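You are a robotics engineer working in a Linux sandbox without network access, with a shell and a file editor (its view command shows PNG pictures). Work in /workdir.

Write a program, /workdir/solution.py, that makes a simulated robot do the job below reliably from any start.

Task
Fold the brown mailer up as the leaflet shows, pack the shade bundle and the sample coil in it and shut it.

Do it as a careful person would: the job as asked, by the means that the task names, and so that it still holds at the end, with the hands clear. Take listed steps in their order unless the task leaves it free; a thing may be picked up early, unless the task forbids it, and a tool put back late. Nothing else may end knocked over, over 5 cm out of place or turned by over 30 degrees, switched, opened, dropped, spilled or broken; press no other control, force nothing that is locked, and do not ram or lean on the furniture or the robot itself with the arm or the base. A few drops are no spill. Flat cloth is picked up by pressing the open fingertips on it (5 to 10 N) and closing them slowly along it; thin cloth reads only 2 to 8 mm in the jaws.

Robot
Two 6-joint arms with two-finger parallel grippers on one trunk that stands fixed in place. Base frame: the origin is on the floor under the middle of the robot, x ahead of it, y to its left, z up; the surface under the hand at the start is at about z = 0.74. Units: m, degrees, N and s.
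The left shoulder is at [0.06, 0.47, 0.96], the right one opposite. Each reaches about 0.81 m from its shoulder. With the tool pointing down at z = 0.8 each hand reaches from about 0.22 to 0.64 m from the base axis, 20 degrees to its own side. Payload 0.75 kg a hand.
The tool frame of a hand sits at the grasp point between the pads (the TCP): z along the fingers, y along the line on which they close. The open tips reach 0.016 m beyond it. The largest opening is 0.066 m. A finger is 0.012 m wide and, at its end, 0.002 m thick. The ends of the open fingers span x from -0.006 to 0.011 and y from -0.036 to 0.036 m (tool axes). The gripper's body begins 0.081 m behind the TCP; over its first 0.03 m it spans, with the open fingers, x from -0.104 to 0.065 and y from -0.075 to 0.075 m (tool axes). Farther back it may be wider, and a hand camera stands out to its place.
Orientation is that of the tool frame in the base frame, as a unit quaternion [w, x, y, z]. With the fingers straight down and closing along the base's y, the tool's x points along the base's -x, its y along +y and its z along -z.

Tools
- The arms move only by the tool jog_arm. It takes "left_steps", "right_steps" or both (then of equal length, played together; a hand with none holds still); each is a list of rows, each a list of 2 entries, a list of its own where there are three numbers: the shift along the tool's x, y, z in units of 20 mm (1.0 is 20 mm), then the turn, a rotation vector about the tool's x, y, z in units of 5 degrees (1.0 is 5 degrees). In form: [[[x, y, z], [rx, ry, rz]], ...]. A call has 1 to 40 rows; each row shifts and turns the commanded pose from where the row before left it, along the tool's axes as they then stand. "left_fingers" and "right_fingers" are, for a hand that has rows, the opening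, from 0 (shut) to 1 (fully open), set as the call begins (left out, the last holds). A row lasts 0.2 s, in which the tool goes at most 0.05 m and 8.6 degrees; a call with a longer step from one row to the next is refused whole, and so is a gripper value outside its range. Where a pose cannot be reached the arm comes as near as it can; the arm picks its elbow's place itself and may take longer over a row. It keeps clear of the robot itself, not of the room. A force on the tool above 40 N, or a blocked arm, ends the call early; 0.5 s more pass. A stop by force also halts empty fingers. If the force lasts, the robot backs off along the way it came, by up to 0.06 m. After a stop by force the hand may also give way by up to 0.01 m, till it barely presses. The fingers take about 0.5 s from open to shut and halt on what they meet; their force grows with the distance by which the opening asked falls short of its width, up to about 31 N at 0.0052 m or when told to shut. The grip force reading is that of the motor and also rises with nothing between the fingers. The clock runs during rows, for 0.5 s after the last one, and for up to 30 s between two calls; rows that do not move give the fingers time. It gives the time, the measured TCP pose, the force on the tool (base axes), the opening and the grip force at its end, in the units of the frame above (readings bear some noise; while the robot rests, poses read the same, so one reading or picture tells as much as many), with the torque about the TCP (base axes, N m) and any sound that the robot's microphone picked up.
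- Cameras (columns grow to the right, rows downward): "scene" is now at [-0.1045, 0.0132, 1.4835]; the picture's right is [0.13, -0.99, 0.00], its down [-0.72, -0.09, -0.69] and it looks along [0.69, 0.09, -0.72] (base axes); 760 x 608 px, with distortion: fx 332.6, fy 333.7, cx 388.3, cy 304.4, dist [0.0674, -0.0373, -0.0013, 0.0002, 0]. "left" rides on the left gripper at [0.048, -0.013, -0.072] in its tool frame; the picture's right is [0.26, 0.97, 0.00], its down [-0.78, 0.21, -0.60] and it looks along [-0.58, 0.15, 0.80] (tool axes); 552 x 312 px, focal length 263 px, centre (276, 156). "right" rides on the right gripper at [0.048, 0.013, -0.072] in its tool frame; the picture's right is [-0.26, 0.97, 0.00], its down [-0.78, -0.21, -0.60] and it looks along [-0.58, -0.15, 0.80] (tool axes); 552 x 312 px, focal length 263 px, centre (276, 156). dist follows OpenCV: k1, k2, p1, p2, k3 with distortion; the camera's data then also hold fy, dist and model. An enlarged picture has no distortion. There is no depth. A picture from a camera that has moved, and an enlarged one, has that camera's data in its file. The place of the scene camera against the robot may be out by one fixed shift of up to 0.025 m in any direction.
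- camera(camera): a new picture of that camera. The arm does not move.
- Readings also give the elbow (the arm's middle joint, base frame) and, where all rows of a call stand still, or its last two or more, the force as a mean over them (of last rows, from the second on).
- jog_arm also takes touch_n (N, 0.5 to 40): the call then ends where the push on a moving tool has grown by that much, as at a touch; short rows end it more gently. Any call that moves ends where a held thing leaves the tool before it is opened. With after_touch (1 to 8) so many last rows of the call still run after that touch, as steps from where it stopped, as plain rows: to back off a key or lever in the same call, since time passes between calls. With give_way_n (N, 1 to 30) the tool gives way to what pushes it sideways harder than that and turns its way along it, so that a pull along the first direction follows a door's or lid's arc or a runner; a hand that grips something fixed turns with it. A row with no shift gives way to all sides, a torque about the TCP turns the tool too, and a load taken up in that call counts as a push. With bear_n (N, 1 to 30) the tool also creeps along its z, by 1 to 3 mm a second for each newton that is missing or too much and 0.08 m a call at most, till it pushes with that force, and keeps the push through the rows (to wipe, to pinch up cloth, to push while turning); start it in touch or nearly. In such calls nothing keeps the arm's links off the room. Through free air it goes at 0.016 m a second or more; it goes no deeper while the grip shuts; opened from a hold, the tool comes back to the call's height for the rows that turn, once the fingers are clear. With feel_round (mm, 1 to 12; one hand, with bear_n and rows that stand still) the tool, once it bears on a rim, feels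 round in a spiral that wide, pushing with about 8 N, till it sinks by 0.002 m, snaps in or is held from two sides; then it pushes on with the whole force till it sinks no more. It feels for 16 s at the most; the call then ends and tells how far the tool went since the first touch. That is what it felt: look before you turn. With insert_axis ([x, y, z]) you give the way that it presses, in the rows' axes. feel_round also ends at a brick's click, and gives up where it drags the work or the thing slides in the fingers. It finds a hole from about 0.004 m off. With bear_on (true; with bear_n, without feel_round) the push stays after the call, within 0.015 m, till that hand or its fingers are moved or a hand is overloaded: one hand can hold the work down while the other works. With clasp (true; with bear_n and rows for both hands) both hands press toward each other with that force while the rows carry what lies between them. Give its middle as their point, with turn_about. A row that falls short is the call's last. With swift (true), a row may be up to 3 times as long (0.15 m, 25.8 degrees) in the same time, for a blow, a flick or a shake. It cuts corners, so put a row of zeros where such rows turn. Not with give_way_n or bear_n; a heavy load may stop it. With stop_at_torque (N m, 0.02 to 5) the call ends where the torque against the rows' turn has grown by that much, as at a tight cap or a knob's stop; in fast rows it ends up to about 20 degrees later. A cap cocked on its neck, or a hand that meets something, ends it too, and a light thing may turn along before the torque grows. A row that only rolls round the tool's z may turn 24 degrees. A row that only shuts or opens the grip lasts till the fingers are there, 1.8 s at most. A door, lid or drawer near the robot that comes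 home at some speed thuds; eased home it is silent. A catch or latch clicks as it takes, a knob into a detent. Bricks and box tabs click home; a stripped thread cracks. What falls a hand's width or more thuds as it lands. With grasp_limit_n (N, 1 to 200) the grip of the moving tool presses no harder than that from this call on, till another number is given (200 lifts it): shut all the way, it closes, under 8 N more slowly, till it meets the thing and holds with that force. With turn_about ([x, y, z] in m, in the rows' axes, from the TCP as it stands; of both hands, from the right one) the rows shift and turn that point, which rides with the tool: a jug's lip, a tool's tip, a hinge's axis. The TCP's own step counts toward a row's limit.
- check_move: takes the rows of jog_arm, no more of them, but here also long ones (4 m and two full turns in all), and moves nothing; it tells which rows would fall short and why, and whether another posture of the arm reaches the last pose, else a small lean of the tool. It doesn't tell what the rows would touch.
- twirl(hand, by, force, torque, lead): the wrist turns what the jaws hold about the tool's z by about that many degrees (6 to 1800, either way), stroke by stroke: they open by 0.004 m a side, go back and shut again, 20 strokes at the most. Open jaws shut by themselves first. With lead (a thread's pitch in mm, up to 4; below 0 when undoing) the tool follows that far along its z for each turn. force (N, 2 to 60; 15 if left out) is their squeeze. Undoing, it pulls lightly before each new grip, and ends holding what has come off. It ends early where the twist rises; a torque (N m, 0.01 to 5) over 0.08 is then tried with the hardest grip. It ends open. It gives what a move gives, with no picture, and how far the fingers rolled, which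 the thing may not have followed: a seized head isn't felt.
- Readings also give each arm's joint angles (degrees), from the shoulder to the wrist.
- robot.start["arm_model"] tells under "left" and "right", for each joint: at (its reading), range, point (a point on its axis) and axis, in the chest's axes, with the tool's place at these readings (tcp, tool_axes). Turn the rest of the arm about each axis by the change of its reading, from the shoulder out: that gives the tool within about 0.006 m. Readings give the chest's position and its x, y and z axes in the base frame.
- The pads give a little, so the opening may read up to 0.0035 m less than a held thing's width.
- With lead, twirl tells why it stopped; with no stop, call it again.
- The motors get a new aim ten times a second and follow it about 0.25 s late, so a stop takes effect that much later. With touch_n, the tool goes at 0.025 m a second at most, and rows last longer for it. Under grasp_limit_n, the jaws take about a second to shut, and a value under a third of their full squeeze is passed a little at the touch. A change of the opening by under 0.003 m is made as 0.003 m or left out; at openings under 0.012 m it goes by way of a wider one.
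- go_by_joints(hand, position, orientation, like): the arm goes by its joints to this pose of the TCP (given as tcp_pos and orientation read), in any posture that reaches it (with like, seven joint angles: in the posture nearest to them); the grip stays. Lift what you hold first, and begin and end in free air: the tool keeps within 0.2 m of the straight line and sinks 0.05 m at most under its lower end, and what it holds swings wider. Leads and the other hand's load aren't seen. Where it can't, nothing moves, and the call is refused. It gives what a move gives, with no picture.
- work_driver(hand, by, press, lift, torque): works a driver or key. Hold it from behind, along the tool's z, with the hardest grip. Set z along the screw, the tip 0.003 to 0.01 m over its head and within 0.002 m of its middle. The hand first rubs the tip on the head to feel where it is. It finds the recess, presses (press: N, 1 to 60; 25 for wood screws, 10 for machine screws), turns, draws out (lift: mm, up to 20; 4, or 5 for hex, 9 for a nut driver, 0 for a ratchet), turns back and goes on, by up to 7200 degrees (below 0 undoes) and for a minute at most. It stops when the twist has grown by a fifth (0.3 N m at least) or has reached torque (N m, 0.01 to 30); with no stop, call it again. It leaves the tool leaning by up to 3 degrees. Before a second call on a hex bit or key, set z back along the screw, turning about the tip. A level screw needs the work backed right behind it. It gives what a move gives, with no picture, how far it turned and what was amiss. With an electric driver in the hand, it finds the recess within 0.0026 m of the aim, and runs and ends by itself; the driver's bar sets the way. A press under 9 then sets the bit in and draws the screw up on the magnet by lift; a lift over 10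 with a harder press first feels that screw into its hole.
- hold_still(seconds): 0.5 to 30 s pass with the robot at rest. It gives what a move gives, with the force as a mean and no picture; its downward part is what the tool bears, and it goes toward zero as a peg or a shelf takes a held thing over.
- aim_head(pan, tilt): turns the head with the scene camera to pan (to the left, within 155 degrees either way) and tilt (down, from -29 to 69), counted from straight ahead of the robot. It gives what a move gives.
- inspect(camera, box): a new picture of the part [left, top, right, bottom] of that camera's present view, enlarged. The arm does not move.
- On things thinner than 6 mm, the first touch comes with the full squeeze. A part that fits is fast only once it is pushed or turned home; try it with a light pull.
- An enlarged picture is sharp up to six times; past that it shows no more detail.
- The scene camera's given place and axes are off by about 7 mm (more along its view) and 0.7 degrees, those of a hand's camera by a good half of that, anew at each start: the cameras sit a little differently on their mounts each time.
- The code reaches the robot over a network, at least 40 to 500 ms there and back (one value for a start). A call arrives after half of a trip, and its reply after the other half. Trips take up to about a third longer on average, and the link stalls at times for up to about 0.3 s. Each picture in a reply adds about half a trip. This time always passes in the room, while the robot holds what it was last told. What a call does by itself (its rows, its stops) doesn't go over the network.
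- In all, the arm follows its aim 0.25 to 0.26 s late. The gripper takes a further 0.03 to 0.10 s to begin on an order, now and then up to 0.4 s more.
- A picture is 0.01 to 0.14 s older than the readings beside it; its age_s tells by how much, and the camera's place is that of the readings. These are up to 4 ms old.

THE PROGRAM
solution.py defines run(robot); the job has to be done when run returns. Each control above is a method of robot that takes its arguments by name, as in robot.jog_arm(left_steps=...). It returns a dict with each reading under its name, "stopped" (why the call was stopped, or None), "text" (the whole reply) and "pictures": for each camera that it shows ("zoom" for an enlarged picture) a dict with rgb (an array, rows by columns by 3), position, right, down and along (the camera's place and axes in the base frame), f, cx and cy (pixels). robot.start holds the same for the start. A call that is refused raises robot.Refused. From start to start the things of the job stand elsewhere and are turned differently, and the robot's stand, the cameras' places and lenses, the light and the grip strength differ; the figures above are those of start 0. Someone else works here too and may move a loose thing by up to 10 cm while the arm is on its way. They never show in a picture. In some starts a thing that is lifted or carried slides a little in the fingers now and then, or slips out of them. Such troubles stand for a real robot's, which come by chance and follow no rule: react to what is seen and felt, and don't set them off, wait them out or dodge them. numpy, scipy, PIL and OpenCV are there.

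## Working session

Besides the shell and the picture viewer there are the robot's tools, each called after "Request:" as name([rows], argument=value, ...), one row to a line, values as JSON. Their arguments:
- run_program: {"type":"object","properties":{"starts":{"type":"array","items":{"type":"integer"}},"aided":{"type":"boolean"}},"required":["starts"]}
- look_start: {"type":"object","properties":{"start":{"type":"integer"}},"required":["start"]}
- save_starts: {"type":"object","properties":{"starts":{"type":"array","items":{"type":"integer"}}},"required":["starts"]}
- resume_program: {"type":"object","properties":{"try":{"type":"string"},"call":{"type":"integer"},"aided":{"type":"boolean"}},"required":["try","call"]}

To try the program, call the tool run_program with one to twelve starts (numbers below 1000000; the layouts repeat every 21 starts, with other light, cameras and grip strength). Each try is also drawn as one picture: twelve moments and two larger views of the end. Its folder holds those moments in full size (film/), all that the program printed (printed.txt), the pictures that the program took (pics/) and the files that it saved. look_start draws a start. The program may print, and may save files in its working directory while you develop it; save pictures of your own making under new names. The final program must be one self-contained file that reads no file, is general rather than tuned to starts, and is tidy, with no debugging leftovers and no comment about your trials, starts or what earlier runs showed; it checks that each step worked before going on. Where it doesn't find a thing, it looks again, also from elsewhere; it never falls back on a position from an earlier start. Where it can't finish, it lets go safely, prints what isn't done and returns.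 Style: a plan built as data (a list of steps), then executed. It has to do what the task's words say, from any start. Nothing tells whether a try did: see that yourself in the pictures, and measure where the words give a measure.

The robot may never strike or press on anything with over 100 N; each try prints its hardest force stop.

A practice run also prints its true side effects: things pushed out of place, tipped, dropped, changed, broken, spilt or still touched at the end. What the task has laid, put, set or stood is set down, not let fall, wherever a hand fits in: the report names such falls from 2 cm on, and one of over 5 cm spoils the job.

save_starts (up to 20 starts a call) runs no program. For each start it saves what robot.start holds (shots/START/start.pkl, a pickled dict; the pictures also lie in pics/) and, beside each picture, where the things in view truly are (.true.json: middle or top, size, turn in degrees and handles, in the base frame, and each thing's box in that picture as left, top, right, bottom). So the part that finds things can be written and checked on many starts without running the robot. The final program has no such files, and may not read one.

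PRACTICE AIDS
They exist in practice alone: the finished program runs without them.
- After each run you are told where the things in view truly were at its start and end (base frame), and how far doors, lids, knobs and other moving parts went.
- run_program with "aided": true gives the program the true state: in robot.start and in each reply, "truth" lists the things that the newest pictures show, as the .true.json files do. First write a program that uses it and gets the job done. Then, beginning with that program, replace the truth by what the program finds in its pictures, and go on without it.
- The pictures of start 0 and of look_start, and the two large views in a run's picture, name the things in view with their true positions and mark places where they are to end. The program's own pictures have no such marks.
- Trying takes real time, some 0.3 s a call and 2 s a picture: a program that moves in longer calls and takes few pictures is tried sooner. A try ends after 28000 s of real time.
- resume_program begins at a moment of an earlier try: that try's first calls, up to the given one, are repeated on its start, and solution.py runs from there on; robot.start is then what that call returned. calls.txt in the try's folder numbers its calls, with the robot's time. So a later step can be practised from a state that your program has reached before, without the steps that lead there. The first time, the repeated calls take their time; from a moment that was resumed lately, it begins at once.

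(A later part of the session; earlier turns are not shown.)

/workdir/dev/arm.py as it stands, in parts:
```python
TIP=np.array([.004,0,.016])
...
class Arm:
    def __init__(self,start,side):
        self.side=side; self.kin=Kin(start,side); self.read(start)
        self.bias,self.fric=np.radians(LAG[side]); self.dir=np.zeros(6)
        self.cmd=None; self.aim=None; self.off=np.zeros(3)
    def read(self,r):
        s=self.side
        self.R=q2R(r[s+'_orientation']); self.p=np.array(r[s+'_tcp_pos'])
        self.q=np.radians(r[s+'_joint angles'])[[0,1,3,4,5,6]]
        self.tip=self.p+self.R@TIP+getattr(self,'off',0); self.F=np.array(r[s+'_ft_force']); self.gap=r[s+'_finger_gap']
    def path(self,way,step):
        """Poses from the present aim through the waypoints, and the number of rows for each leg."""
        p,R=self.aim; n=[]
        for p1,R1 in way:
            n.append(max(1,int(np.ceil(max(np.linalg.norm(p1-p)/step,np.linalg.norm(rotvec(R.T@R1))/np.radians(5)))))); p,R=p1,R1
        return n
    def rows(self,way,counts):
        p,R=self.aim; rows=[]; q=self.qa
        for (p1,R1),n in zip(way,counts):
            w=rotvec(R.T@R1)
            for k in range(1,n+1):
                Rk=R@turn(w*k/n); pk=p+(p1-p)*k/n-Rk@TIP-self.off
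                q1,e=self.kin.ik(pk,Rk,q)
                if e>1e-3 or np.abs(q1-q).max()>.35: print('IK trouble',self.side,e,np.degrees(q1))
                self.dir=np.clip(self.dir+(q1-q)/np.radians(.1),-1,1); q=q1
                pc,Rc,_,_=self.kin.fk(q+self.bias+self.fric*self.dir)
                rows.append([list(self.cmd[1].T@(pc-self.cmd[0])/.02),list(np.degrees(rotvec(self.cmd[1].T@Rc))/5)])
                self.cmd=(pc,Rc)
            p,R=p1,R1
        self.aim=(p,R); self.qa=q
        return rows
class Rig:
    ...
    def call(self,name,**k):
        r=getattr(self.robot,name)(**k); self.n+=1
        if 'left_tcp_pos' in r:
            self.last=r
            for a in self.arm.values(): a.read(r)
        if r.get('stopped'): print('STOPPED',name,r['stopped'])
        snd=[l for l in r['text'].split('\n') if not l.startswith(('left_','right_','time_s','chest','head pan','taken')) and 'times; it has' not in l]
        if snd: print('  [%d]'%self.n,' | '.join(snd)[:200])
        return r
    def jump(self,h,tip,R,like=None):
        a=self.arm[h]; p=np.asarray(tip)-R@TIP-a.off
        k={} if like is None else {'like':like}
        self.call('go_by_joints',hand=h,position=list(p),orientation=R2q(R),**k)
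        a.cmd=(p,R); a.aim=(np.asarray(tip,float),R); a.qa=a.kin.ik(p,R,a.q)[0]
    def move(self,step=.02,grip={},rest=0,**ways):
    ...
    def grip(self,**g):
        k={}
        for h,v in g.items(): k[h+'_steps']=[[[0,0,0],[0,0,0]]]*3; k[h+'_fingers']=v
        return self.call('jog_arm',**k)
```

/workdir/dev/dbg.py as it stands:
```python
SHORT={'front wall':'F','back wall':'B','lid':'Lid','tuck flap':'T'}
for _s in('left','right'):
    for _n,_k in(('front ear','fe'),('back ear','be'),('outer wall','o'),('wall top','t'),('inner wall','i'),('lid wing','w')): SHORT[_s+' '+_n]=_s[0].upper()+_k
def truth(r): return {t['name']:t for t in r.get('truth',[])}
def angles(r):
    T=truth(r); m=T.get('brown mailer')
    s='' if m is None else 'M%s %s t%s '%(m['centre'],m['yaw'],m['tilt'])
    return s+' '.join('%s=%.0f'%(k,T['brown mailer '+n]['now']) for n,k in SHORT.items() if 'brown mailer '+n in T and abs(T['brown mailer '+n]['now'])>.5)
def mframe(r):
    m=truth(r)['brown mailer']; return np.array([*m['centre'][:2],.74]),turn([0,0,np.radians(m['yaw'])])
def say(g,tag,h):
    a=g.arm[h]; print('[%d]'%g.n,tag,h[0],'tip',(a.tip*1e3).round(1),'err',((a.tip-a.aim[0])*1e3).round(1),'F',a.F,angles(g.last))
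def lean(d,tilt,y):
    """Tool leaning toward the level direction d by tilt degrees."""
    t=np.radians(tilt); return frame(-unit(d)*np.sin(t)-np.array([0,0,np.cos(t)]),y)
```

Request:
run_program(starts=[2], aided=true)

```text
start 2: the program ran to its end; ended at 44 s after 39 calls; force stops 1, the hardest at 45 N; side effects: mailer is still touched; picture: runs/006_start2/film.png
truly, at the start (base frame, m): brown mailer middle [0.341, -0.035, 0.741], turned -90.0 degrees; shade bundle middle [0.622, -0.321, 0.748], turned -50.0 degrees; brown mailer inside top [0.345, -0.035, 0.743], turned -90.0 degrees; sample coil middle [0.448, 0.323, 0.749], turned 30.0 degrees; brown mailer right inner wall middle [0.342, -0.223, 0.741], turned to -0.0 degrees (shut 90.0, open 0.0); brown mailer right wall top middle [0.342, -0.191, 0.741], turned to -0.0 degrees (shut 90.0, open 0.0); brown mailer right outer wall middle [0.342, -0.158, 0.741], turned to -0.0 degrees (shut 90.0, open 0.0); brown mailer right back ear middle [0.421, -0.147, 0.741], turned to 0.0 degrees (shut 90.0, open 0.0); brown mailer left wall top middle [0.341, 0.121, 0.741], turned to -0.0 degrees (shut 90.0, open 0.0); brown mailer right front ear middle [0.262, -0.147, 0.741], turned to -0.0 degrees (shut 90.0, open 0.0); brown mailer left inner wall middle [0.341, 0.153, 0.741], turned to -0.0 degrees (shut 90.0, open 0.0); brown mailer left outer wall middle [0.341, 0.088, 0.741], turned to -0.0 degrees (shut 90.0, open 0.0); brown mailer left front ear middle [0.262, 0.077, 0.741], turned to -0.0 degrees (shut 90.0, open 0.0); brown mailer left back ear middle [0.421, 0.078, 0.741], turned to 0.0 degrees (shut 90.0, open 0.0); brown mailer right lid wing middle [0.502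, -0.138, 0.741], turned to 0.0 degrees (shut 90.0, open 0.0); brown mailer back wall middle [0.423, -0.035, 0.741], turned to -0.0 degrees (shut 90.0, open 0.0)
truly, at the end (base frame, m): brown mailer middle [0.348, -0.046, 0.741], turned -90.0 degrees; shade bundle middle [0.622, -0.321, 0.748], turned -50.0 degrees; brown mailer inside top [0.352, -0.046, 0.743], turned -90.0 degrees; sample coil middle [0.448, 0.323, 0.749], turned 30.0 degrees; brown mailer right inner wall middle [0.349, -0.234, 0.742], turned to 0.0 degrees (shut 90.0, open 0.0); brown mailer right wall top middle [0.349, -0.202, 0.742], turned to 0.0 degrees (shut 90.0, open 0.0); brown mailer left outer wall middle [0.348, 0.077, 0.742], turned to 0.1 degrees (shut 90.0, open 0.0); brown mailer back wall middle [0.43, -0.045, 0.742], turned to 0.0 degrees (shut 90.0, open 0.0); brown mailer right outer wall middle [0.349, -0.169, 0.742], turned to 0.0 degrees (shut 90.0, open 0.0); brown mailer front wall middle [0.268, -0.046, 0.742], turned to 0.1 degrees (shut 90.0, open 0.0); brown mailer left back ear middle [0.427, 0.067, 0.742], turned to 0.0 degrees (shut 90.0, open 0.0); brown mailer left front ear middle [0.268, 0.066, 0.742], turned to 0.0 degrees (shut 90.0, open 0.0); brown mailer left wall top middle [0.348, 0.11, 0.742], turned to -0.0 degrees (shut 90.0, open 0.0); brown mailer right back ear middle [0.428, -0.158, 0.742], turned to 0.0 degrees (shut 90.0, open 0.0); brown mailer right front ear middle [0.269, -0.159, 0.742], turned to -0.0 degrees (shut 90.0, open 0.0); brown mailer left inner wall middle [0.347, 0.142, 0.742], turned to -0.0 degrees (shut 90.0, open 0.0)
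truly, parts that move: brown mailer right inner wall turns from 90 (shut) to 0 (open) degrees: -0 at the start, -0 to -0 on the way, 0 at the end; brown mailer right wall top turns from 90 (shut) to 0 (open) degrees: -0 at the start, -0 to -0 on the way, 0 at the end; brown mailer right outer wall turns from 90 (shut) to 0 (open) degrees: -0 at the start, -0 to 0.1 on the way, 0 at the end; brown mailer right back ear turns from 90 (shut) to 0 (open) degrees: 0 at the start, 0 to 0 on the way, 0 at the end; brown mailer left wall top turns from 90 (shut) to 0 (open) degrees: -0 at the start, -0 to -0 on the way, -0 at the end; brown mailer right front ear turns from 90 (shut) to 0 (open) degrees: -0 at the start, -0 to -0 on the way, -0 at the end; brown mailer left inner wall turns from 90 (shut) to 0 (open) degrees: -0 at the start, -0 to -0 on the way, -0 at the end; brown mailer left outer wall turns from 90 (shut) to 0 (open) degrees: -0 at the start, -0 to 0.1 on the way, 0.1 at the end
 F [ 4.2  1.3 -4.5] M[0.348, -0.046, 0.741] -90.0 t0 
  [26] right joints allow a turn about the tool's z of: [220.0, -120.0] | stops so far: 1, the hardest at 45 N
[26] 228 r tip [ 365.4 -263.3  756.6] err [-0.6 -0.3 17.4] F [-1.6 -1.   0.8] M[0.348, -0.046, 0.741] -90.0 t0 
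  [27] right joints allow a turn about the tool's z of: [220.0, -120.0] | stops so far: 1, the hardest at 45 N
[27] 222 r tip [ 365.6 -257.3  756.9] err [-0.4 -0.3 17.7] F [-3.5 -1.4  2.1] M[0.348, -0.046, 0.741] -90.0 t0 
  [28] right joints allow a turn about the tool's z of: [220.0, -120.0] | stops so far: 1, the hardest at 45 N
[28] 218 r tip [ 365.7 -252.8  756.3] err [-0.3  0.2 17.1] F [-4.1 -1.6  2.4] M[0.348, -0.046, 0.741] -90.0 t0 
  [29] right joints allow a turn about the tool's z of: [220.0, -120.0] | stops so far: 1, the hardest at 45 N
[29] 214 r tip [ 366.5 -249.2  756.5] err [ 0.5 -0.2 17.3] F [-2.8 -1.2  3. ] M[0.348, -0.046, 0.741] -90.0 t0 
  [30] right joints allow a turn about the tool's z of: [220.0, -120.0] | stops so far: 1, the hardest at 45 N
[30] 210 r tip [ 366.2 -245.4  756.5] err [ 0.2 -0.4 17.3] F [-3.4 -1.2  2.8] M[0.348, -0.046, 0.741] -90.0 t0 
  [31] right joints allow a turn about the tool's z of: [220.0, -120.0] | stops so far: 1, the hardest at 45 N
[31] 206 r tip [ 365.9 -240.9  756.2] err [-0.1  0.1 17. ] F [-1.9 -1.4  2.1] M[0.348, -0.046, 0.741] -90.0 t0 
  [33] right joints allow a turn about the tool's z of: [220.0, -120.0] | stops so far: 1, the hardest at 45 N
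[33] 2 r tip [ 365.7 -241.2  759.7] err [-0.3 -0.2 16.5] F [ 2.1  0.9 -4.6] M[0.348, -0.046, 0.741] -90.0 t0 
  [34] right joints allow a turn about the tool's z of: [220.0, -120.0] | stops so far: 1, the hardest at 45 N
[34] 6 r tip [ 364.1 -241.6  763.3] err [-1.9 -0.6 16.1] F [ 3.   0.9 -3.5] M[0.348, -0.046, 0.741] -90.0 t0 
  [35] right joints allow a turn about the tool's z of: [220.0, -120.0] | stops so far: 1, the hardest at 45 N
[35] 10 r tip [ 363.9 -241.7  767.6] err [-2.1 -0.7 16.4] F [ 3.5  0.4 -4.5] M[0.348, -0.046, 0.741] -90.0 t0 
  [36] right joints allow a turn about the tool's z of: [220.0, -130.0] | stops so far: 1, the hardest at 45 N
[36] 15 r tip [ 363.3 -241.7  772.1] err [-2.7 -0.7 15.9] F [ 4.4  1.4 -3.6] M[0.348, -0.046, 0.741] -90.0 t0 
  [37] right joints allow a turn about the tool's z of: [220.0, -130.0] | stops so far: 1, the hardest at 45 N
[37] 20 r tip [ 363.4 -241.7  777. ] err [-2.6 -0.7 15.8] F [ 3.   1.1 -4. ] M[0.348, -0.046, 0.741] -90.0 t0
```

```bash
cd /workdir; cat > last.sh <<'E'
#!/bin/bash
ls -dt runs/* | head -1
E
chmod +x last.sh; cat $(./last.sh)/printed.txt; ls $(./last.sh)/pics/*.png
```

```text
  [1] left joints allow a turn about the tool's z of: [220.0, -120.0] | right joints allow a turn about the tool's z of: [130.0, -210.0]
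  [6] left joints allow a turn about the tool's z of: [220.0, -120.0]
[6] 30 l tip [341.3   6.9 769.3] err [ 0.3  1.9 -0.7] F [ 0.6 -1.1  2.1] M[0.341, -0.035, 0.741] -90.0 t0 
  [7] left joints allow a turn about the tool's z of: [220.0, -120.0]
[7] 20 l tip [340.7   6.2 759.3] err [-0.3  1.2 -0.7] F [ 0.1 -1.7  2. ] M[0.341, -0.035, 0.741] -90.0 t0 
  [8] left joints allow a turn about the tool's z of: [220.0, -130.0]
[8] 15 l tip [340.6   5.9 754.1] err [-0.4  0.9 -0.9] F [ 1.  -0.2  2.9] M[0.341, -0.035, 0.741] -90.0 t0 
  [9] left joints allow a turn about the tool's z of: [220.0, -130.0]
[9] 10 l tip [340.6   6.3 749.2] err [-0.4  1.3 -0.8] F [ 0.  -0.4  2.2] M[0.341, -0.035, 0.741] -90.0 t0 
  [10] left joints allow a turn about the tool's z of: [220.0, -130.0]
[10] 5 l tip [339.9   7.  743.5] err [-1.1  2.  -1.5] F [-1.9  2.8  3.5] M[0.341, -0.035, 0.741] -90.0 t0 
  [11] left joints allow a turn about the tool's z of: [220.0, -130.0]
[11] 0 l tip [341.8   4.8 743.3] err [ 0.8 -0.2  3.3] F [-2.9  3.4  6. ] M[0.343, -0.037, 0.741] -90.0 t0 
  [12] left joints allow a turn about the tool's z of: [220.0, -130.0]
[12] -5 l tip [342.3   3.8 743. ] err [ 1.3 -1.2  8. ] F [-4.6  7.6 13.9] M[0.344, -0.038, 0.741] -90.0 t0 
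  [13] left joints allow a turn about the tool's z of: [220.0, -130.0]
[13] -10 l tip [344.8   0.6 743.1] err [ 3.8 -4.4 13.1] F [-4.9  8.3 16.4] M[0.346, -0.041, 0.741] -90.0 t0 
  [14] left joints allow a turn about the tool's z of: [220.0, -130.0]
[14] -15 l tip [346.4  -2.8 743. ] err [ 5.4 -7.8 18. ] F [-5.2  9.1 18.5] M[0.348, -0.045, 0.741] -90.0 t0 
  [15] right joints allow a turn about the tool's z of: [220.0, -120.0]
[15] 30 r tip [ 367.2 -269.7  770.8] err [1.2 0.3 0.8] F [-3.2 -1.3  1.8] M[0.348, -0.045, 0.741] -90.0 t0 
  [16] right joints allow a turn about the tool's z of: [220.0, -120.0]
[16] 20 r tip [ 367.3 -269.4  760.3] err [1.3 0.6 0.3] F [-3.6  0.   2.6] M[0.348, -0.045, 0.741] -90.0 t0 
  [17] right joints allow a turn about the tool's z of: [220.0, -120.0]
[17] 15 r tip [ 367.9 -269.4  756.1] err [1.9 0.6 1.1] F [-3.5 -0.2  2.2] M[0.348, -0.045, 0.741] -90.0 t0 
  [18] right joints allow a turn about the tool's z of: [220.0, -120.0]
[18] 10 r tip [ 368.3 -269.3  750.6] err [2.3 0.7 0.6] F [-3.1 -0.1  2.9] M[0.348, -0.045, 0.741] -90.0 t0 
  [19] right joints allow a turn about the tool's z of: [230.0, -120.0]
[19] 5 r tip [ 368.7 -269.4  745.7] err [2.7 0.6 0.7] F [-3.5 -0.1  2.9] M[0.348, -0.045, 0.741] -90.0 t0 
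  [20] right joints allow a turn about the tool's z of: [230.0, -120.0]
[20] 0 r tip [ 368.7 -269.4  741.2] err [2.7 0.6 1.2] F [-4.9 -2.4  5. ] M[0.348, -0.045, 0.741] -90.0 t0 
  [21] right joints allow a turn about the tool's z of: [230.0, -120.0]
[21] -5 r tip [ 368.9 -269.5  741. ] err [2.9 0.5 6. ] F [-9.1 -7.7 19.1] M[0.348, -0.046, 0.741] -90.0 t0 
  [22] right joints allow a turn about the tool's z of: [230.0, -110.0]
[22] -10 r tip [ 369.2 -269.5  740.8] err [ 3.2  0.5 10.8] F [-13.7 -12.8  31.9] M[0.348, -0.046, 0.741] -90.0 t0 
STOPPED jog_arm stopped in row 1 (right hand): the force on the tool passed its limit at 45 N (the readings are from after the stop); the commanded pose is now the measured one
  [23] right joints allow a turn about the tool's z of: [230.0, -110.0] | stops so far: 1, the hardest at 45 N | stopped in row 1 (right hand): the force on the tool passed its limit at 45 N (the readings ar
[23] -15 r tip [ 368.7 -269.5  741.2] err [ 2.7  0.5 16.2] F [-0.7 -2.2  5.5] M[0.348, -0.046, 0.741] -90.0 t0 
  [24] right joints allow a turn about the tool's z of: [220.0, -120.0] | stops so far: 1, the hardest at 45 N
[24] rel r tip [ 365.1 -271.6  754.2] err [-0.9 -1.6 15. ] F [ 4.2  1.3 -4.5] M[0.348, -0.046, 0.741] -90.0 t0 
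  [26] right joints allow a turn about the tool's z of: [220.0, -120.0] | stops so far: 1, the hardest at 45 N
[26] 228 r tip [ 365.4 -263.3  756.6] err [-0.6 -0.3 17.4] F [-1.6 -1.   0.8] M[0.348, -0.046, 0.741] -90.0 t0 
  [27] right joints allow a turn about the tool's z of: [220.0, -120.0] | stops so far: 1, the hardest at 45 N
[27] 222 r tip [ 365.6 -257.3  756.9] err [-0.4 -0.3 17.7] F [-3.5 -1.4  2.1] M[0.348, -0.046, 0.741] -90.0 t0 
  [28] right joints allow a turn about the tool's z of: [220.0, -120.0] | stops so far: 1, the hardest at 45 N
[28] 218 r tip [ 365.7 -252.8  756.3] err [-0.3  0.2 17.1] F [-4.1 -1.6  2.4] M[0.348, -0.046, 0.741] -90.0 t0 
  [29] right joints allow a turn about the tool's z of: [220.0, -120.0] | stops so far: 1, the hardest at 45 N
[29] 214 r tip [ 366.5 -249.2  756.5] err [ 0.5 -0.2 17.3] F [-2.8 -1.2  3. ] M[0.348, -0.046, 0.741] -90.0 t0 
  [30] right joints allow a turn about the tool's z of: [220.0, -120.0] | stops so far: 1, the hardest at 45 N
[30] 210 r tip [ 366.2 -245.4  756.5] err [ 0.2 -0.4 17.3] F [-3.4 -1.2  2.8] M[0.348, -0.046, 0.741] -90.0 t0 
  [31] right joints allow a turn about the tool's z of: [220.0, -120.0] | stops so far: 1, the hardest at 45 N
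[31] 206 r tip [ 365.9 -240.9  756.2] err [-0.1  0.1 17. ] F [-1.9 -1.4  2.1] M[0.348, -0.046, 0.741] -90.0 t0 
  [33] right joints allow a turn about the tool's z of: [220.0, -120.0] | stops so far: 1, the hardest at 45 N
[33] 2 r tip [ 365.7 -241.2  759.7] err [-0.3 -0.2 16.5] F [ 2.1  0.9 -4.6] M[0.348, -0.046, 0.741] -90.0 t0 
  [34] right joints allow a turn about the tool's z of: [220.0, -120.0] | stops so far: 1, the hardest at 45 N
[34] 6 r tip [ 364.1 -241.6  763.3] err [-1.9 -0.6 16.1] F [ 3.   0.9 -3.5] M[0.348, -0.046, 0.741] -90.0 t0 
  [35] right joints allow a turn about the tool's z of: [220.0, -120.0] | stops so far: 1, the hardest at 45 N
[35] 10 r tip [ 363.9 -241.7  767.6] err [-2.1 -0.7 16.4] F [ 3.5  0.4 -4.5] M[0.348, -0.046, 0.741] -90.0 t0 
  [36] right joints allow a turn about the tool's z of: [220.0, -130.0] | stops so far: 1, the hardest at 45 N
[36] 15 r tip [ 363.3 -241.7  772.1] err [-2.7 -0.7 15.9] F [ 4.4  1.4 -3.6] M[0.348, -0.046, 0.741] -90.0 t0 
  [37] right joints allow a turn about the tool's z of: [220.0, -130.0] | stops so far: 1, the hardest at 45 N
[37] 20 r tip [ 363.4 -241.7  777. ] err [-2.6 -0.7 15.8] F [ 3.   1.1 -4. ] M[0.348, -0.046, 0.741] -90.0 t0 
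runs/006_start2/pics/000_left.png
runs/006_start2/pics/000_right.png
runs/006_start2/pics/000_scene.png
runs/006_start2/pics/006_scene.png
runs/006_start2/pics/029_zoom.png
runs/006_start2/pics/038_zoom.png
runs/006_start2/pics/045_zoom.png
runs/006_start2/pics/046_right.png
```

```bash
cd /workdir; python3 - <<'E'
s=open('dev/arm.py').read()
s=s.replace("""        if r.get('stopped'): print('STOPPED',name,r['stopped'])
""","""        if r.get('stopped'):
            for a in self.arm.values():
                if a.side+'_steps' in k: a.cmd=(a.p,a.R); a.aim=(a.tip,a.R); a.qa=a.q
""").replace("'head pan','taken')","'head pan','taken','left joints','right joints','stops so far')")
open('dev/arm.py','w').write(s)
s=open('dev/dbg.py').read()
s="""_LOG=open('log.txt','w')
def print(*a):
    _LOG.write(' '.join(str(x) for x in a)+'\\n'); _LOG.flush()
"""+s+"""
def zoom(g,p,w=130):
    c=g.scene; d=np.asarray(p)-c['position']; z=d@c['along']; u=c['cx']+c['f']*(d@c['right'])/z; v=c['cy']+c['f']*(d@c['down'])/z
    return g.call('inspect',camera='scene',box=[int(u-w/2),int(v-w*.4),int(u+w/2),int(v+w*.4)])
"""
open('dev/dbg.py','w').write(s)
E
cat > dev/e1.py <<'E'
def run(robot):
    g=Rig(robot); c,M=mframe(robot.start); W=lambda x,y,z:c+M@np.array([x,y,z])/1e3
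    X,Y,Z=M.T
    g.grip(left=0,right=0)
    RL=lean(-X,15,-X); RR=lean(X,38,-X)
    g.jump('left',W(-40,0,60),RL); g.jump('right',W(235,25,60),RR)
    g.call('aim_head',pan=-5,tilt=55)
    g.scene=g.call('camera',camera='scene')['pictures']['scene']
    g.move(left=[(W(-40,0,10),RL)],right=[(W(235,25,10),RR)])
    g.move(left=[(W(-40,0,-1),RL)],right=[(W(235,25,0),RR)],step=.004); say(g,0,'left')
    c,M=mframe(g.last)
    for x in (222,218,216,214,212):
        g.move(right=[(W(x,25,0),RR)]); say(g,x,'right')
    zoom(g,W(210,0,0))
    for x,z in ((212,2),(212,4),(211,7),(209,12),(205,20),(195,25),(180,30),(160,35),(140,40)):
        g.move(right=[(W(x,25,z),RR)],step=.004); say(g,z,'right')
    zoom(g,W(150,0,0),200)
    g.move(right=[(W(240,25,40),RR)],step=.01); say(g,z,'right')
E
cat dev/base.py dev/arm.py dev/dbg.py dev/e1.py > solution.py
```

```text
(no output)
```

Request:
run_program(starts=[2], aided=true)

```text
start 2: the program ran to its end; ended at 35 s after 24 calls; force stops 0; side effects: mailer is still touched; picture: runs/007_start2/film.png
truly, at the start (base frame, m): brown mailer middle [0.341, -0.035, 0.741], turned -90.0 degrees; shade bundle middle [0.622, -0.321, 0.748], turned -50.0 degrees; brown mailer inside top [0.345, -0.035, 0.743], turned -90.0 degrees; sample coil middle [0.448, 0.323, 0.749], turned 30.0 degrees; brown mailer right inner wall middle [0.342, -0.223, 0.741], turned to -0.0 degrees (shut 90.0, open 0.0); brown mailer right wall top middle [0.342, -0.191, 0.741], turned to -0.0 degrees (shut 90.0, open 0.0); brown mailer right outer wall middle [0.342, -0.158, 0.741], turned to -0.0 degrees (shut 90.0, open 0.0); brown mailer right back ear middle [0.421, -0.147, 0.741], turned to 0.0 degrees (shut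 90.0, open 0.0); brown mailer left wall top middle [0.341, 0.121, 0.741], turned to -0.0 degrees (shut 90.0, open 0.0); brown mailer right front ear middle [0.262, -0.147, 0.741], turned to -0.0 degrees (shut 90.0, open 0.0); brown mailer left inner wall middle [0.341, 0.153, 0.741], turned to -0.0 degrees (shut 90.0, open 0.0); brown mailer left outer wall middle [0.341, 0.088, 0.741], turned to -0.0 degrees (shut 90.0, open 0.0); brown mailer left front ear middle [0.262, 0.077, 0.741], turned to -0.0 degrees (shut 90.0, open 0.0); brown mailer left back ear middle [0.421, 0.078, 0.741], turned to 0.0 degrees (shut 90.0, open 0.0); brown mailer right lid wing middle [0.502, -0.138, 0.741], turned to 0.0 degrees (shut 90.0, open 0.0); brown mailer back wall middle [0.423, -0.035, 0.741], turned to -0.0 degrees (shut 90.0, open 0.0)
truly, at the end (base frame, m): brown mailer middle [0.343, -0.037, 0.741], turned -90.0 degrees; shade bundle middle [0.622, -0.321, 0.748], turned -50.0 degrees; brown mailer inside top [0.347, -0.037, 0.743], turned -90.0 degrees; sample coil middle [0.448, 0.323, 0.749], turned 30.0 degrees; brown mailer right inner wall middle [0.343, -0.225, 0.742], turned to -0.0 degrees (shut 90.0, open 0.0); brown mailer left outer wall middle [0.342, 0.086, 0.741], turned to 0.0 degrees (shut 90.0, open 0.0); brown mailer back wall middle [0.424, -0.037, 0.741], turned to 0.0 degrees (shut 90.0, open 0.0); brown mailer front wall middle [0.262, -0.038, 0.742], turned to 0.0 degrees (shut 90.0, open 0.0); brown mailer left back ear middle [0.422, 0.075, 0.742], turned to 0.0 degrees (shut 90.0, open 0.0); brown mailer right wall top middle [0.343, -0.193, 0.742], turned to -0.0 degrees (shut 90.0, open 0.0); brown mailer left front ear middle [0.263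, 0.075, 0.742], turned to 0.0 degrees (shut 90.0, open 0.0); brown mailer left wall top middle [0.342, 0.118, 0.742], turned to -0.0 degrees (shut 90.0, open 0.0); brown mailer right outer wall middle [0.343, -0.16, 0.742], turned to 0.0 degrees (shut 90.0, open 0.0); brown mailer left inner wall middle [0.342, 0.15, 0.742], turned to -0.0 degrees (shut 90.0, open 0.0); brown mailer right back ear middle [0.423, -0.15, 0.742], turned to 0.0 degrees (shut 90.0, open 0.0); brown mailer lid middle [0.503, -0.037, 0.742], turned to -0.0 degrees (shut 90.0, open 0.0)
truly, parts that move: brown mailer right inner wall turns from 90 (shut) to 0 (open) degrees: -0 at the start, -0 to -0 on the way, -0 at the end; brown mailer right wall top turns from 90 (shut) to 0 (open) degrees: -0 at the start, -0 to -0 on the way, -0 at the end; brown mailer right outer wall turns from 90 (shut) to 0 (open) degrees: -0 at the start, -0 to -0 on the way, 0 at the end; brown mailer right back ear turns from 90 (shut) to 0 (open) degrees: 0 at the start, 0 to 0 on the way, 0 at the end; brown mailer left wall top turns from 90 (shut) to 0 (open) degrees: -0 at the start, -0 to -0 on the way, -0 at the end; brown mailer right front ear turns from 90 (shut) to 0 (open) degrees: -0 at the start, -0 to -0 on the way, -0 at the end; brown mailer left inner wall turns from 90 (shut) to 0 (open) degrees: -0 at the start, -0 to -0 on the way, -0 at the end; brown mailer left outer wall turns from 90 (shut) to 0 (open) degrees: -0 at the start, -0 to -0 on the way, 0 at the end
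```

```bash
cd /workdir; cat $(./last.sh)/log.txt; ls $(./last.sh)/pics/*.png
```

```text
[7] 0 l tip [340.2   6.  743.3] err [-0.8  1.   4.3] F [-4.1  7.8 10.4] M[0.342, -0.036, 0.741] -90.0 t0 
[8] 222 r tip [ 369.4 -269.2  741. ] err [  2.4 -11.2   1. ] F [-11.9 -15.6  17.9] M[0.342, -0.036, 0.741] -90.0 t0 
[9] 218 r tip [ 371.5 -267.1  741.1] err [  4.5 -13.1   1.1] F [-11.4 -17.8  22. ] M[0.342, -0.036, 0.741] -90.0 t0 
[10] 216 r tip [ 373.4 -265.3  740.9] err [  6.4 -13.3   0.9] F [ -9.3 -15.8  17.3] M[0.342, -0.036, 0.741] -90.0 t0 
[11] 214 r tip [ 373.8 -256.6  741.3] err [ 6.8 -6.6  1.3] F [-3.8 -5.4  5.5] M[0.342, -0.036, 0.741] -90.0 t0 
[12] 212 r tip [ 375.3 -256.3  741.1] err [ 8.3 -8.3  1.1] F [-2.1 -6.2  6.3] M[0.342, -0.036, 0.741] -90.0 t0 
[14] 2 r tip [ 373.8 -256.5  741.2] err [ 6.8 -8.5 -0.8] F [ 1.8 -4.3 -1.5] M[0.342, -0.036, 0.741] -90.0 t0 
[15] 4 r tip [ 373.5 -256.2  742.5] err [ 6.5 -8.2 -1.5] F [ 3.1 -3.5 -4.6] M[0.342, -0.036, 0.741] -90.0 t0 
[16] 7 r tip [ 368.9 -248.8  745.9] err [ 1.9 -1.8 -1.1] F [ 3.5  0.4 -4.5] M[0.342, -0.037, 0.741] -90.0 t0 
[17] 12 r tip [ 368.2 -247.3  750.9] err [ 1.2 -2.3 -1.1] F [ 2.8  0.3 -4.1] M[0.342, -0.037, 0.741] -90.0 t0 
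[18] 20 r tip [ 366.  -243.6  758.4] err [-1.  -2.6 -1.6] F [ 0.1 -0.6 -3.4] M[0.342, -0.037, 0.741] -90.0 t0 
[19] 25 r tip [ 368.1 -232.8  764.1] err [ 1.1 -1.8 -0.9] F [-1.1 -0.6 -4. ] M[0.342, -0.037, 0.741] -90.0 t0 
[20] 30 r tip [ 368.2 -217.8  769.4] err [ 1.2 -1.8 -0.6] F [-1.5 -1.6 -2.9] M[0.343, -0.037, 0.741] -90.0 t0 
[21] 35 r tip [ 368.3 -198.6  774.4] err [ 1.3 -2.6 -0.6] F [-1.3 -1.  -2.5] M[0.343, -0.037, 0.741] -90.0 t0 
[22] 40 r tip [ 370.  -178.2  780.6] err [ 3.  -2.2  0.6] F [-2.9 -1.2  0.1] M[0.343, -0.037, 0.741] -90.0 t0 
[24] 40 r tip [ 368.9 -277.6  779.4] err [ 1.9 -1.6 -0.6] F [ 4.1  1.5 -3.3] M[0.343, -0.037, 0.741] -90.0 t0 
runs/007_start2/pics/000_left.png
runs/007_start2/pics/000_right.png
runs/007_start2/pics/000_scene.png
runs/007_start2/pics/006_scene.png
runs/007_start2/pics/015_zoom.png
runs/007_start2/pics/028_zoom.png
```

View /workdir/runs/007_start2/pics/015_zoom.png

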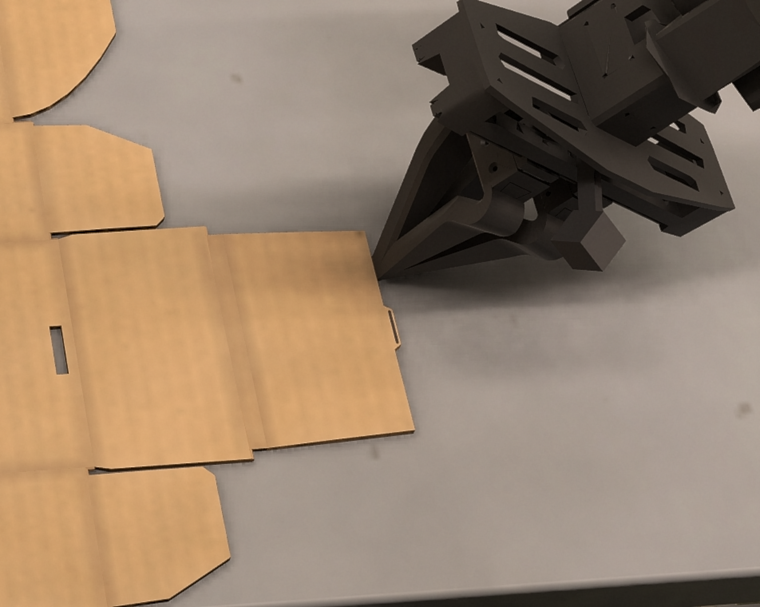

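```bash
cd /workdir; python3 - <<'E'
s=open('dev/arm.py').read()
s=s.replace("self.side=side; self.kin","self.side=side; self.pt=TIP; self.trim=np.zeros(3); self.kin")
s=s.replace("self.R@TIP+","self.R@self.pt+").replace("Rk@TIP-self.off","Rk@self.pt-self.off+self.trim").replace("R@TIP-a.off","R@a.pt-a.off")
s=s.replace("    def path(","""    def use(self,pt):
        pt=np.asarray(pt,float); self.aim=(self.aim[0]+self.aim[1]@(pt-self.pt),self.aim[1]); self.tip=self.tip+self.R@(pt-self.pt); self.pt=pt
    def path(""")
s=s.replace("        a.cmd=(p,R); a.aim","        a.trim=np.zeros(3); a.cmd=(p,R); a.aim")
s+='''    def touch(self,h,p,R,z0=.006,dz=.0015):
        a=self.arm[h]; p=np.array(p); p[2]+=z0+.004
        self.move(**{h:[(p,R)]}); p[2]-=.004
        self.move(**{h:[(p,R)]}); a.trim+=a.aim[0]-a.tip
        for i in range(14):
            z=a.tip[2]; p[2]-=dz; self.move(**{h:[(p,R)]})
            if a.tip[2]-p[2]>.0012 and z-a.tip[2]<.0005: break
        return a.tip[2]
'''
open('dev/arm.py','w').write(s)
E
cat > dev/e1.py <<'E'
def run(robot):
    g=Rig(robot); c,M=mframe(robot.start); W=lambda x,y,z:c+M@np.array([x,y,z])/1e3
    X,Y,Z=M.T
    g.grip(left=0,right=1); a=g.arm['right']; a.use((.004,-.033,.016))
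    RL=lean(-X,15,-X); RR=lean(X,20,-X)
    g.jump('left',W(-40,0,60),RL); g.jump('right',W(235,25,60),RR)
    g.call('aim_head',pan=-5,tilt=55)
    g.scene=g.call('camera',camera='scene')['pictures']['scene']
    z=g.touch('left',W(-40,0,3),RL); g.move(left=[(W(-40,0,-2),RL)]); say(g,z,'left')
    for tilt in (12,25,40):
        RR=lean(X,tilt,-X)
        c,M=mframe(g.last)
        g.move(right=[(W(226,25,20),RR)])
        z0=(g.touch('right',W(224,25,0),RR)-.74)*1e3; say(g,'tilt %d z0 %.1f'%(tilt,z0),'right')
        for x in (224,222,220,218,216,214,212):
            g.move(right=[(W(x,25,z0+.7),RR)]); say(g,x,'right'); a.trim[2]+=.7*(a.aim[0]-a.tip)[2]
        zoom(g,W(210,0,0),100)
        for x,z in ((212,2),(212,4),(212,7),(211,12)):
            g.move(right=[(W(x,25,z0+z),RR)],step=.004); say(g,z,'right')
        zoom(g,W(210,0,0),100)
        g.move(right=[(W(230,25,15),RR)],step=.01); say(g,z,'right')
E
cat dev/base.py dev/arm.py dev/dbg.py dev/e1.py > solution.py
```

```text
(no output)
```

Request:
run_program(starts=[2], aided=true)

```text
start 2: the program ran to its end; ended at 87 s after 76 calls; force stops 0; side effects: mailer is still touched; picture: runs/008_start2/film.png
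truly, at the start (base frame, m): brown mailer middle [0.341, -0.035, 0.741], turned -90.0 degrees; shade bundle middle [0.622, -0.321, 0.748], turned -50.0 degrees; brown mailer inside top [0.345, -0.035, 0.743], turned -90.0 degrees; sample coil middle [0.448, 0.323, 0.749], turned 30.0 degrees; brown mailer right inner wall middle [0.342, -0.223, 0.741], turned to -0.0 degrees (shut 90.0, open 0.0); brown mailer right wall top middle [0.342, -0.191, 0.741], turned to -0.0 degrees (shut 90.0, open 0.0); brown mailer right outer wall middle [0.342, -0.158, 0.741], turned to -0.0 degrees (shut 90.0, open 0.0); brown mailer right back ear middle [0.421, -0.147, 0.741], turned to 0.0 degrees (shut 90.0, open 0.0); brown mailer left wall top middle [0.341, 0.121, 0.741], turned to -0.0 degrees (shut 90.0, open 0.0); brown mailer right front ear middle [0.262, -0.147, 0.741], turned to -0.0 degrees (shut 90.0, open 0.0); brown mailer left inner wall middle [0.341, 0.153, 0.741], turned to -0.0 degrees (shut 90.0, open 0.0); brown mailer left outer wall middle [0.341, 0.088, 0.741], turned to -0.0 degrees (shut 90.0, open 0.0); brown mailer left front ear middle [0.262, 0.077, 0.741], turned to -0.0 degrees (shut 90.0, open 0.0); brown mailer left back ear middle [0.421, 0.078, 0.741], turned to 0.0 degrees (shut 90.0, open 0.0); brown mailer right lid wing middle [0.502, -0.138, 0.741], turned to 0.0 degrees (shut 90.0, open 0.0); brown mailer back wall middle [0.423, -0.035, 0.741], turned to -0.0 degrees (shut 90.0, open 0.0)
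truly, at the end (base frame, m): brown mailer middle [0.343, -0.036, 0.741], turned -89.0 degrees; shade bundle middle [0.622, -0.321, 0.748], turned -50.0 degrees; brown mailer inside top [0.347, -0.036, 0.743], turned -89.0 degrees; sample coil middle [0.448, 0.323, 0.749], turned 30.0 degrees; brown mailer right inner wall middle [0.347, -0.223, 0.743], turned to 1.2 degrees (shut 90.0, open 0.0); brown mailer right wall top middle [0.346, -0.191, 0.742], turned to 1.1 degrees (shut 90.0, open 0.0); brown mailer back wall middle [0.424, -0.034, 0.742], turned to 0.0 degrees (shut 90.0, open 0.0); brown mailer left outer wall middle [0.341, 0.087, 0.741], turned to 0.0 degrees (shut 90.0, open 0.0); brown mailer front wall middle [0.263, -0.037, 0.742], turned to 0.0 degrees (shut 90.0, open 0.0); brown mailer right outer wall middle [0.345, -0.159, 0.742], turned to 0.3 degrees (shut 90.0, open 0.0); brown mailer left back ear middle [0.421, 0.078, 0.742], turned to 0.0 degrees (shut 90.0, open 0.0); brown mailer left front ear middle [0.262, 0.075, 0.742], turned to 0.0 degrees (shut 90.0, open 0.0); brown mailer left wall top middle [0.341, 0.12, 0.742], turned to -0.0 degrees (shut 90.0, open 0.0); brown mailer right back ear middle [0.425, -0.147, 0.742], turned to 0.0 degrees (shut 90.0, open 0.0); brown mailer right front ear middle [0.266, -0.149, 0.742], turned to 0.0 degrees (shut 90.0, open 0.0); brown mailer left inner wall middle [0.34, 0.152, 0.742], turned to -0.0 degrees (shut 90.0, open 0.0)
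truly, parts that move: brown mailer right inner wall turns from 90 (shut) to 0 (open) degrees: -0 at the start, -0 to 1.8 on the way, 1.2 at the end; brown mailer right wall top turns from 90 (shut) to 0 (open) degrees: -0 at the start, -0 to 2.1 on the way, 1.1 at the end; brown mailer right outer wall turns from 90 (shut) to 0 (open) degrees: -0 at the start, -0 to 4.1 on the way, 0.3 at the end; brown mailer right back ear turns from 90 (shut) to 0 (open) degrees: 0 at the start, 0 to 0 on the way, 0 at the end; brown mailer left wall top turns from 90 (shut) to 0 (open) degrees: -0 at the start, -0 to -0 on the way, -0 at the end; brown mailer right front ear turns from 90 (shut) to 0 (open) degrees: -0 at the start, -0 to -0 on the way, 0 at the end; brown mailer left inner wall turns from 90 (shut) to 0 (open) degrees: -0 at the start, -0 to -0 on the way, -0 at the end; brown mailer left outer wall turns from 90 (shut) to 0 (open) degrees: -0 at the start, -0 to -0 on the way, 0 at the end
```

```bash
cd /workdir; cat $(./last.sh)/log.txt | cut -c1-170; ls $(./last.sh)/pics/*zoom.png
```

```text
[11] 0.7471593435303249 l tip [344.2   0.5 743.5] err [ 3.2 -4.5  5.5] F [-2.9  3.   2.3] M[0.342, -0.035, 0.741] -90.0 t0 
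[19] tilt 12 z0 0.2 r tip [ 365.2 -260.1  740.2] err [-1.8 -1.1  1.7] F [-0.8 -2.5 11.2] M[0.342, -0.036, 0.741] -90.0 t0 
[20] 224 r tip [ 365.1 -260.3  740.3] err [-1.9 -1.3 -0.6] F [ 2.5  1.6 -0.3] M[0.342, -0.036, 0.741] -90.0 t0 
[21] 222 r tip [ 367.1 -257.6  742.3] err [ 0.1 -0.6  1.4] F [-2.6 -1.5 -1.2] M[0.342, -0.036, 0.741] -90.0 t0 
[22] 220 r tip [ 367.3 -255.9  740.5] err [ 0.3 -0.9 -0.4] F [-2.6 -2.5  3.1] M[0.342, -0.036, 0.741] -90.0 t0 
[23] 218 r tip [ 366.9 -255.7  740.4] err [-0.1 -2.7 -0.5] F [-3.3 -3.   2. ] M[0.342, -0.036, 0.741] -90.0 t0 
[24] 216 r tip [ 366.9 -255.4  740.5] err [-0.1 -4.4 -0.4] F [-3.5 -4.8  3.8] M[0.342, -0.036, 0.741] -90.0 t0 
[25] 214 r tip [ 366.2 -251.5  740.7] err [-0.8 -2.5 -0.2] F [-4.5 -2.6  2.4] M[0.342, -0.036, 0.741] -90.0 t0 
[26] 212 r tip [ 366.3 -251.4  740.2] err [-0.7 -4.4 -0.7] F [-4.2 -5.4  2.5] M[0.342, -0.036, 0.741] -90.0 t0 
[28] 2 r tip [ 366.3 -251.2  740.9] err [-0.7 -4.2 -1.3] F [-0.3 -2.6 -1.7] M[0.342, -0.036, 0.741] -90.0 t0 
[29] 4 r tip [ 366.1 -251.1  742.3] err [-0.9 -4.1 -1.9] F [ 0.3 -3.9 -4.3] M[0.342, -0.036, 0.741] -90.0 t0 Ro=1
[30] 7 r tip [ 366.3 -251.3  744.8] err [-0.7 -4.3 -2.4] F [ 0.5 -2.2 -4.4] M[0.342, -0.036, 0.741] -90.0 t0 Ro=2
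[31] 12 r tip [ 366.2 -250.9  748.9] err [-0.8 -4.9 -3.3] F [-0.5 -2.4 -3.8] M[0.342, -0.036, 0.741] -90.0 t0 Ro=3 Rt=1 Ri=1
[33] 12 r tip [ 364.5 -266.5  754.4] err [-2.5 -1.5 -0.6] F [ 4.1  3.2 -3.2] M[0.342, -0.036, 0.741] -90.0 t0 Rt=1 Ri=1
[41] tilt 25 z0 1.6 r tip [ 370.  -258.7  741.6] err [3.  1.3 3.1] F [-4.3 -3.3  7.5] M[0.342, -0.036, 0.741] -90.0 t0 Rt=1 Ri=1
[42] 224 r tip [ 369.  -258.6  741.7] err [ 2.   1.4 -0.6] F [ 2.2  2.1 -4.3] M[0.342, -0.036, 0.741] -90.0 t0 Rt=1 Ri=1
[43] 222 r tip [ 368.5 -258.4  742.3] err [ 1.5 -0.4 -0.1] F [-0.1 -0.2 -2.4] M[0.342, -0.036, 0.741] -90.0 t0 Rt=1 Ri=1
[44] 220 r tip [ 367.6 -257.2  742.5] err [ 0.6 -1.2  0.2] F [-3.3 -2.  -0.3] M[0.342, -0.036, 0.741] -90.0 t0 Rt=1 Ri=1
[45] 218 r tip [ 367.9 -254.2  742.4] err [ 0.9 -0.2  0.1] F [-3.6 -2.7  2. ] M[0.342, -0.036, 0.741] -90.0 t0 Rt=1 Ri=1
[46] 216 r tip [ 368.3 -252.8  742.3] err [ 1.3 -0.8 -0. ] F [-3.4 -3.1  1. ] M[0.342, -0.036, 0.741] -90.0 t0 Rt=1 Ri=1
[47] 214 r tip [ 368.2 -252.6  741.7] err [ 1.2 -2.6 -0.6] F [-3.6 -4.5  2.7] M[0.342, -0.036, 0.741] -90.0 t0 Rt=1 Ri=1
[48] 212 r tip [ 368.4 -252.4  741.7] err [ 1.4 -4.4 -0.6] F [-3.7 -5.7  2.9] M[0.342, -0.036, 0.741] -90.0 t0 Rt=1 Ri=1
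[50] 2 r tip [ 368.5 -252.3  742.4] err [ 1.5 -4.3 -1.2] F [ 0.1 -2.3 -4.1] M[0.342, -0.036, 0.741] -90.0 t0 Rt=1 Ri=1
[51] 4 r tip [ 368.4 -252.2  744.2] err [ 1.4 -4.2 -1.4] F [ 0.4 -2.3 -4. ] M[0.342, -0.036, 0.741] -90.0 t0 Ro=1 Rt=1 Ri=1
[52] 7 r tip [ 369.1 -251.8  747.3] err [ 2.1 -3.8 -1.3] F [ 0.7 -2.5 -4. ] M[0.343, -0.036, 0.741] -90.0 t0 Ro=3 Rt=1 Ri=1
[53] 12 r tip [ 369.3 -251.4  752.1] err [ 2.3 -4.4 -1.5] F [-0.3 -2.3 -5.3] M[0.343, -0.036, 0.741] -90.0 t0 Ro=4 Rt=2 Ri=2
[55] 12 r tip [ 366.7 -266.7  754.3] err [-0.3 -0.7 -0.7] F [ 4.2  2.5 -3.2] M[0.343, -0.036, 0.741] -89.0 t0 Rt=1 Ri=1
[62] tilt 40 z0 1.9 r tip [ 371.4 -260.2  741.9] err [-0.5 -0.7  1.9] F [-4.  -4.4 10.3] M[0.343, -0.036, 0.741] -89.0 t0 Rt=1 Ri=1
[63] 224 r tip [ 370.7 -260.7  741.9] err [-1.2 -1.2 -0.6] F [ 2.3  0.4 -2.4] M[0.343, -0.036, 0.741] -89.0 t0 Rt=1 Ri=1
[64] 222 r tip [ 369.5 -258.   742.1] err [-2.4 -0.5 -0.4] F [-2.2  0.  -1.7] M[0.343, -0.036, 0.741] -89.0 t0 Rt=1 Ri=1
[65] 220 r tip [ 372.5 -255.   743.8] err [0.6 0.5 1.2] F [-1.5 -0.9 -1.1] M[0.343, -0.036, 0.741] -89.0 t0 Rt=1 Ri=1
[66] 218 r tip [ 373.  -254.9  742.8] err [ 1.2 -1.3  0.2] F [-2.6 -2.9  2.3] M[0.343, -0.036, 0.741] -89.0 t0 Rt=1 Ri=1
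[67] 216 r tip [ 372.9 -254.6  742.3] err [ 1.1 -3.1 -0.2] F [-3.5 -3.2  2.1] M[0.343, -0.036, 0.741] -89.0 t0 
[68] 214 r tip [ 373.5 -254.2  742. ] err [ 1.8 -4.7 -0.5] F [-4.9 -6.2  5.8] M[0.343, -0.036, 0.741] -89.0 t0 
[69] 212 r tip [ 374.5 -253.8  742.1] err [ 2.8 -6.3 -0.4] F [-5.4 -5.5  5.5] M[0.343, -0.036, 0.741] -89.0 t0 
[71] 2 r tip [ 374.9 -253.7  742.5] err [ 3.2 -6.2 -1.3] F [ 2.6 -1.7 -2.9] M[0.343, -0.036, 0.741] -89.0 t0 
[72] 4 r tip [ 375.  -253.4  744.2] err [ 3.3 -5.8 -1.7] F [ 2.2 -2.5 -4.3] M[0.343, -0.036, 0.741] -89.0 t0 Ro=1
[73] 7 r tip [ 375.1 -253.5  747.8] err [ 3.4 -5.9 -1.1] F [ 4.7 -2.6 -3.5] M[0.343, -0.036, 0.741] -89.0 t0 Ro=2 Rt=1 Ri=1
[74] 12 r tip [ 375.2 -253.   752.3] err [ 3.5 -6.4 -1.6] F [ 3.8 -2.8 -3.6] M[0.343, -0.036, 0.741] -89.0 t0 Ro=3 Rt=2 Ri=2
[76] 12 r tip [ 370.3 -266.1  753.8] err [-1.7 -0.6 -1.2] F [ 2.7  2.  -4. ] M[0.343, -0.036, 0.741] -89.0 t0 Rt=1 Ri=1
runs/008_start2/pics/032_zoom.png
runs/008_start2/pics/038_zoom.png
runs/008_start2/pics/058_zoom.png
runs/008_start2/pics/064_zoom.png
runs/008_start2/pics/084_zoom.png
runs/008_start2/pics/090_zoom.png
```

```bash
cd /workdir
cat > dev/e1.py <<'E'
def lift(g,h,hinge,d,r,R,top=25):
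    a=g.arm[h]; Z=np.array([0,0,1.])
    e=hinge+d*r; e[2]=.74
    g.move(**{h:[(e+d*.008+Z*.02,R)]})
    z0=g.touch(h,e+d*.007,R); e[2]=z0+.0008; say(g,'z0 %.4f'%z0,h)
    for x in (7,4,2,0,-2,-4):
        g.move(**{h:[(e+d*x/1e3,R)]}); a.trim[2]+=.7*(a.aim[0]-a.tip)[2]
    say(g,'in',h)
    for t in np.radians(np.linspace(0,top,4)[1:]):
        g.move(step=.004,**{h:[(e-d*r+(r-.004)*(d*np.cos(t)+Z*np.sin(t)),R)]}); say(g,'up',h)
def arc(hinge,d,r,t0,t1,R,back=.0015):
    Z=np.array([0,0,1.])
    return [(hinge+r*(d*np.cos(t)+Z*np.sin(t))+back*(d*np.sin(t)-Z*np.cos(t)),R) for t in np.radians(np.linspace(t0,t1,int(abs(t1-t0)/6)+2))]
def run(robot):
    g=Rig(robot); c,M=mframe(robot.start); W=lambda x,y,z:c+M@np.array([x,y,z])/1e3
    X,Y,Z=M.T
    g.grip(left=0,right=1); a=g.arm['right']; a.use((.004,-.033,.016))
    RL=lean(Y,25,Y); RR=lean(-Y,35,Y)
    g.jump('left',W(0,35,60),RL); g.jump('right',W(35,-130,60),RR)
    g.call('aim_head',pan=-5,tilt=55)
    g.scene=g.call('camera',camera='scene')['pictures']['scene']
    z=g.touch('left',W(0,35,3),RL); p=W(0,35,0); p[2]=z-.003; g.move(left=[(p,RL)]); say(g,z,'left')
    c,M=mframe(g.last); H=W(35,-51.5,1.5)
    lift(g,'right',H,-Y,.0585,RR,30)
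    zoom(g,W(0,-60,0),160)
    g.move(right=[(W(35,-125,25),RR)]); say(g,'rel','right')
    g.move(right=[(W(35,-120,4),RR)]); say(g,'rel','right')
    g.move(right=[(W(35,-102,4),RR)],step=.005); say(g,'under','right')
    t0=5
    for t in (45,70,90,110):
        g.move(right=arc(H,-Y,.05,t0,t,RR)); say(g,'fold %d'%t,'right')
        t0=max(5,t-60); g.move(right=arc(H,-Y,.05,t,t0,RR)); say(g,'rel','right')
        if t==70: a.use((.004,0,.016)); g.grip(right=0); g.move(right=arc(H,-Y,.05,t0,t0,RR)); 
    g.call('hold_still',seconds=10); say(g,'wait','right')
    zoom(g,W(0,-60,0),160)
    for t in (125,140):
        g.move(right=arc(H,-Y,.05,t0,t,RR)); say(g,'fold %d'%t,'right')
        g.move(right=arc(H,-Y,.05,t,t0,RR)); say(g,'rel','right')
    g.call('hold_still',seconds=20); say(g,'wait','right')
    g.move(right=arc(H,-Y,.05,t0,t,RR)); say(g,'fold %d'%t,'right')
    g.call('hold_still',seconds=20); say(g,'wait','right')
    g.move(right=arc(H,-Y,.05,t,t0,RR)); say(g,'rel','right')
    g.call('hold_still',seconds=20); say(g,'wait','right')
    zoom(g,W(0,-60,0),160)
E
cat dev/base.py dev/arm.py dev/dbg.py dev/e1.py > solution.py
```

```text
(no output)
```

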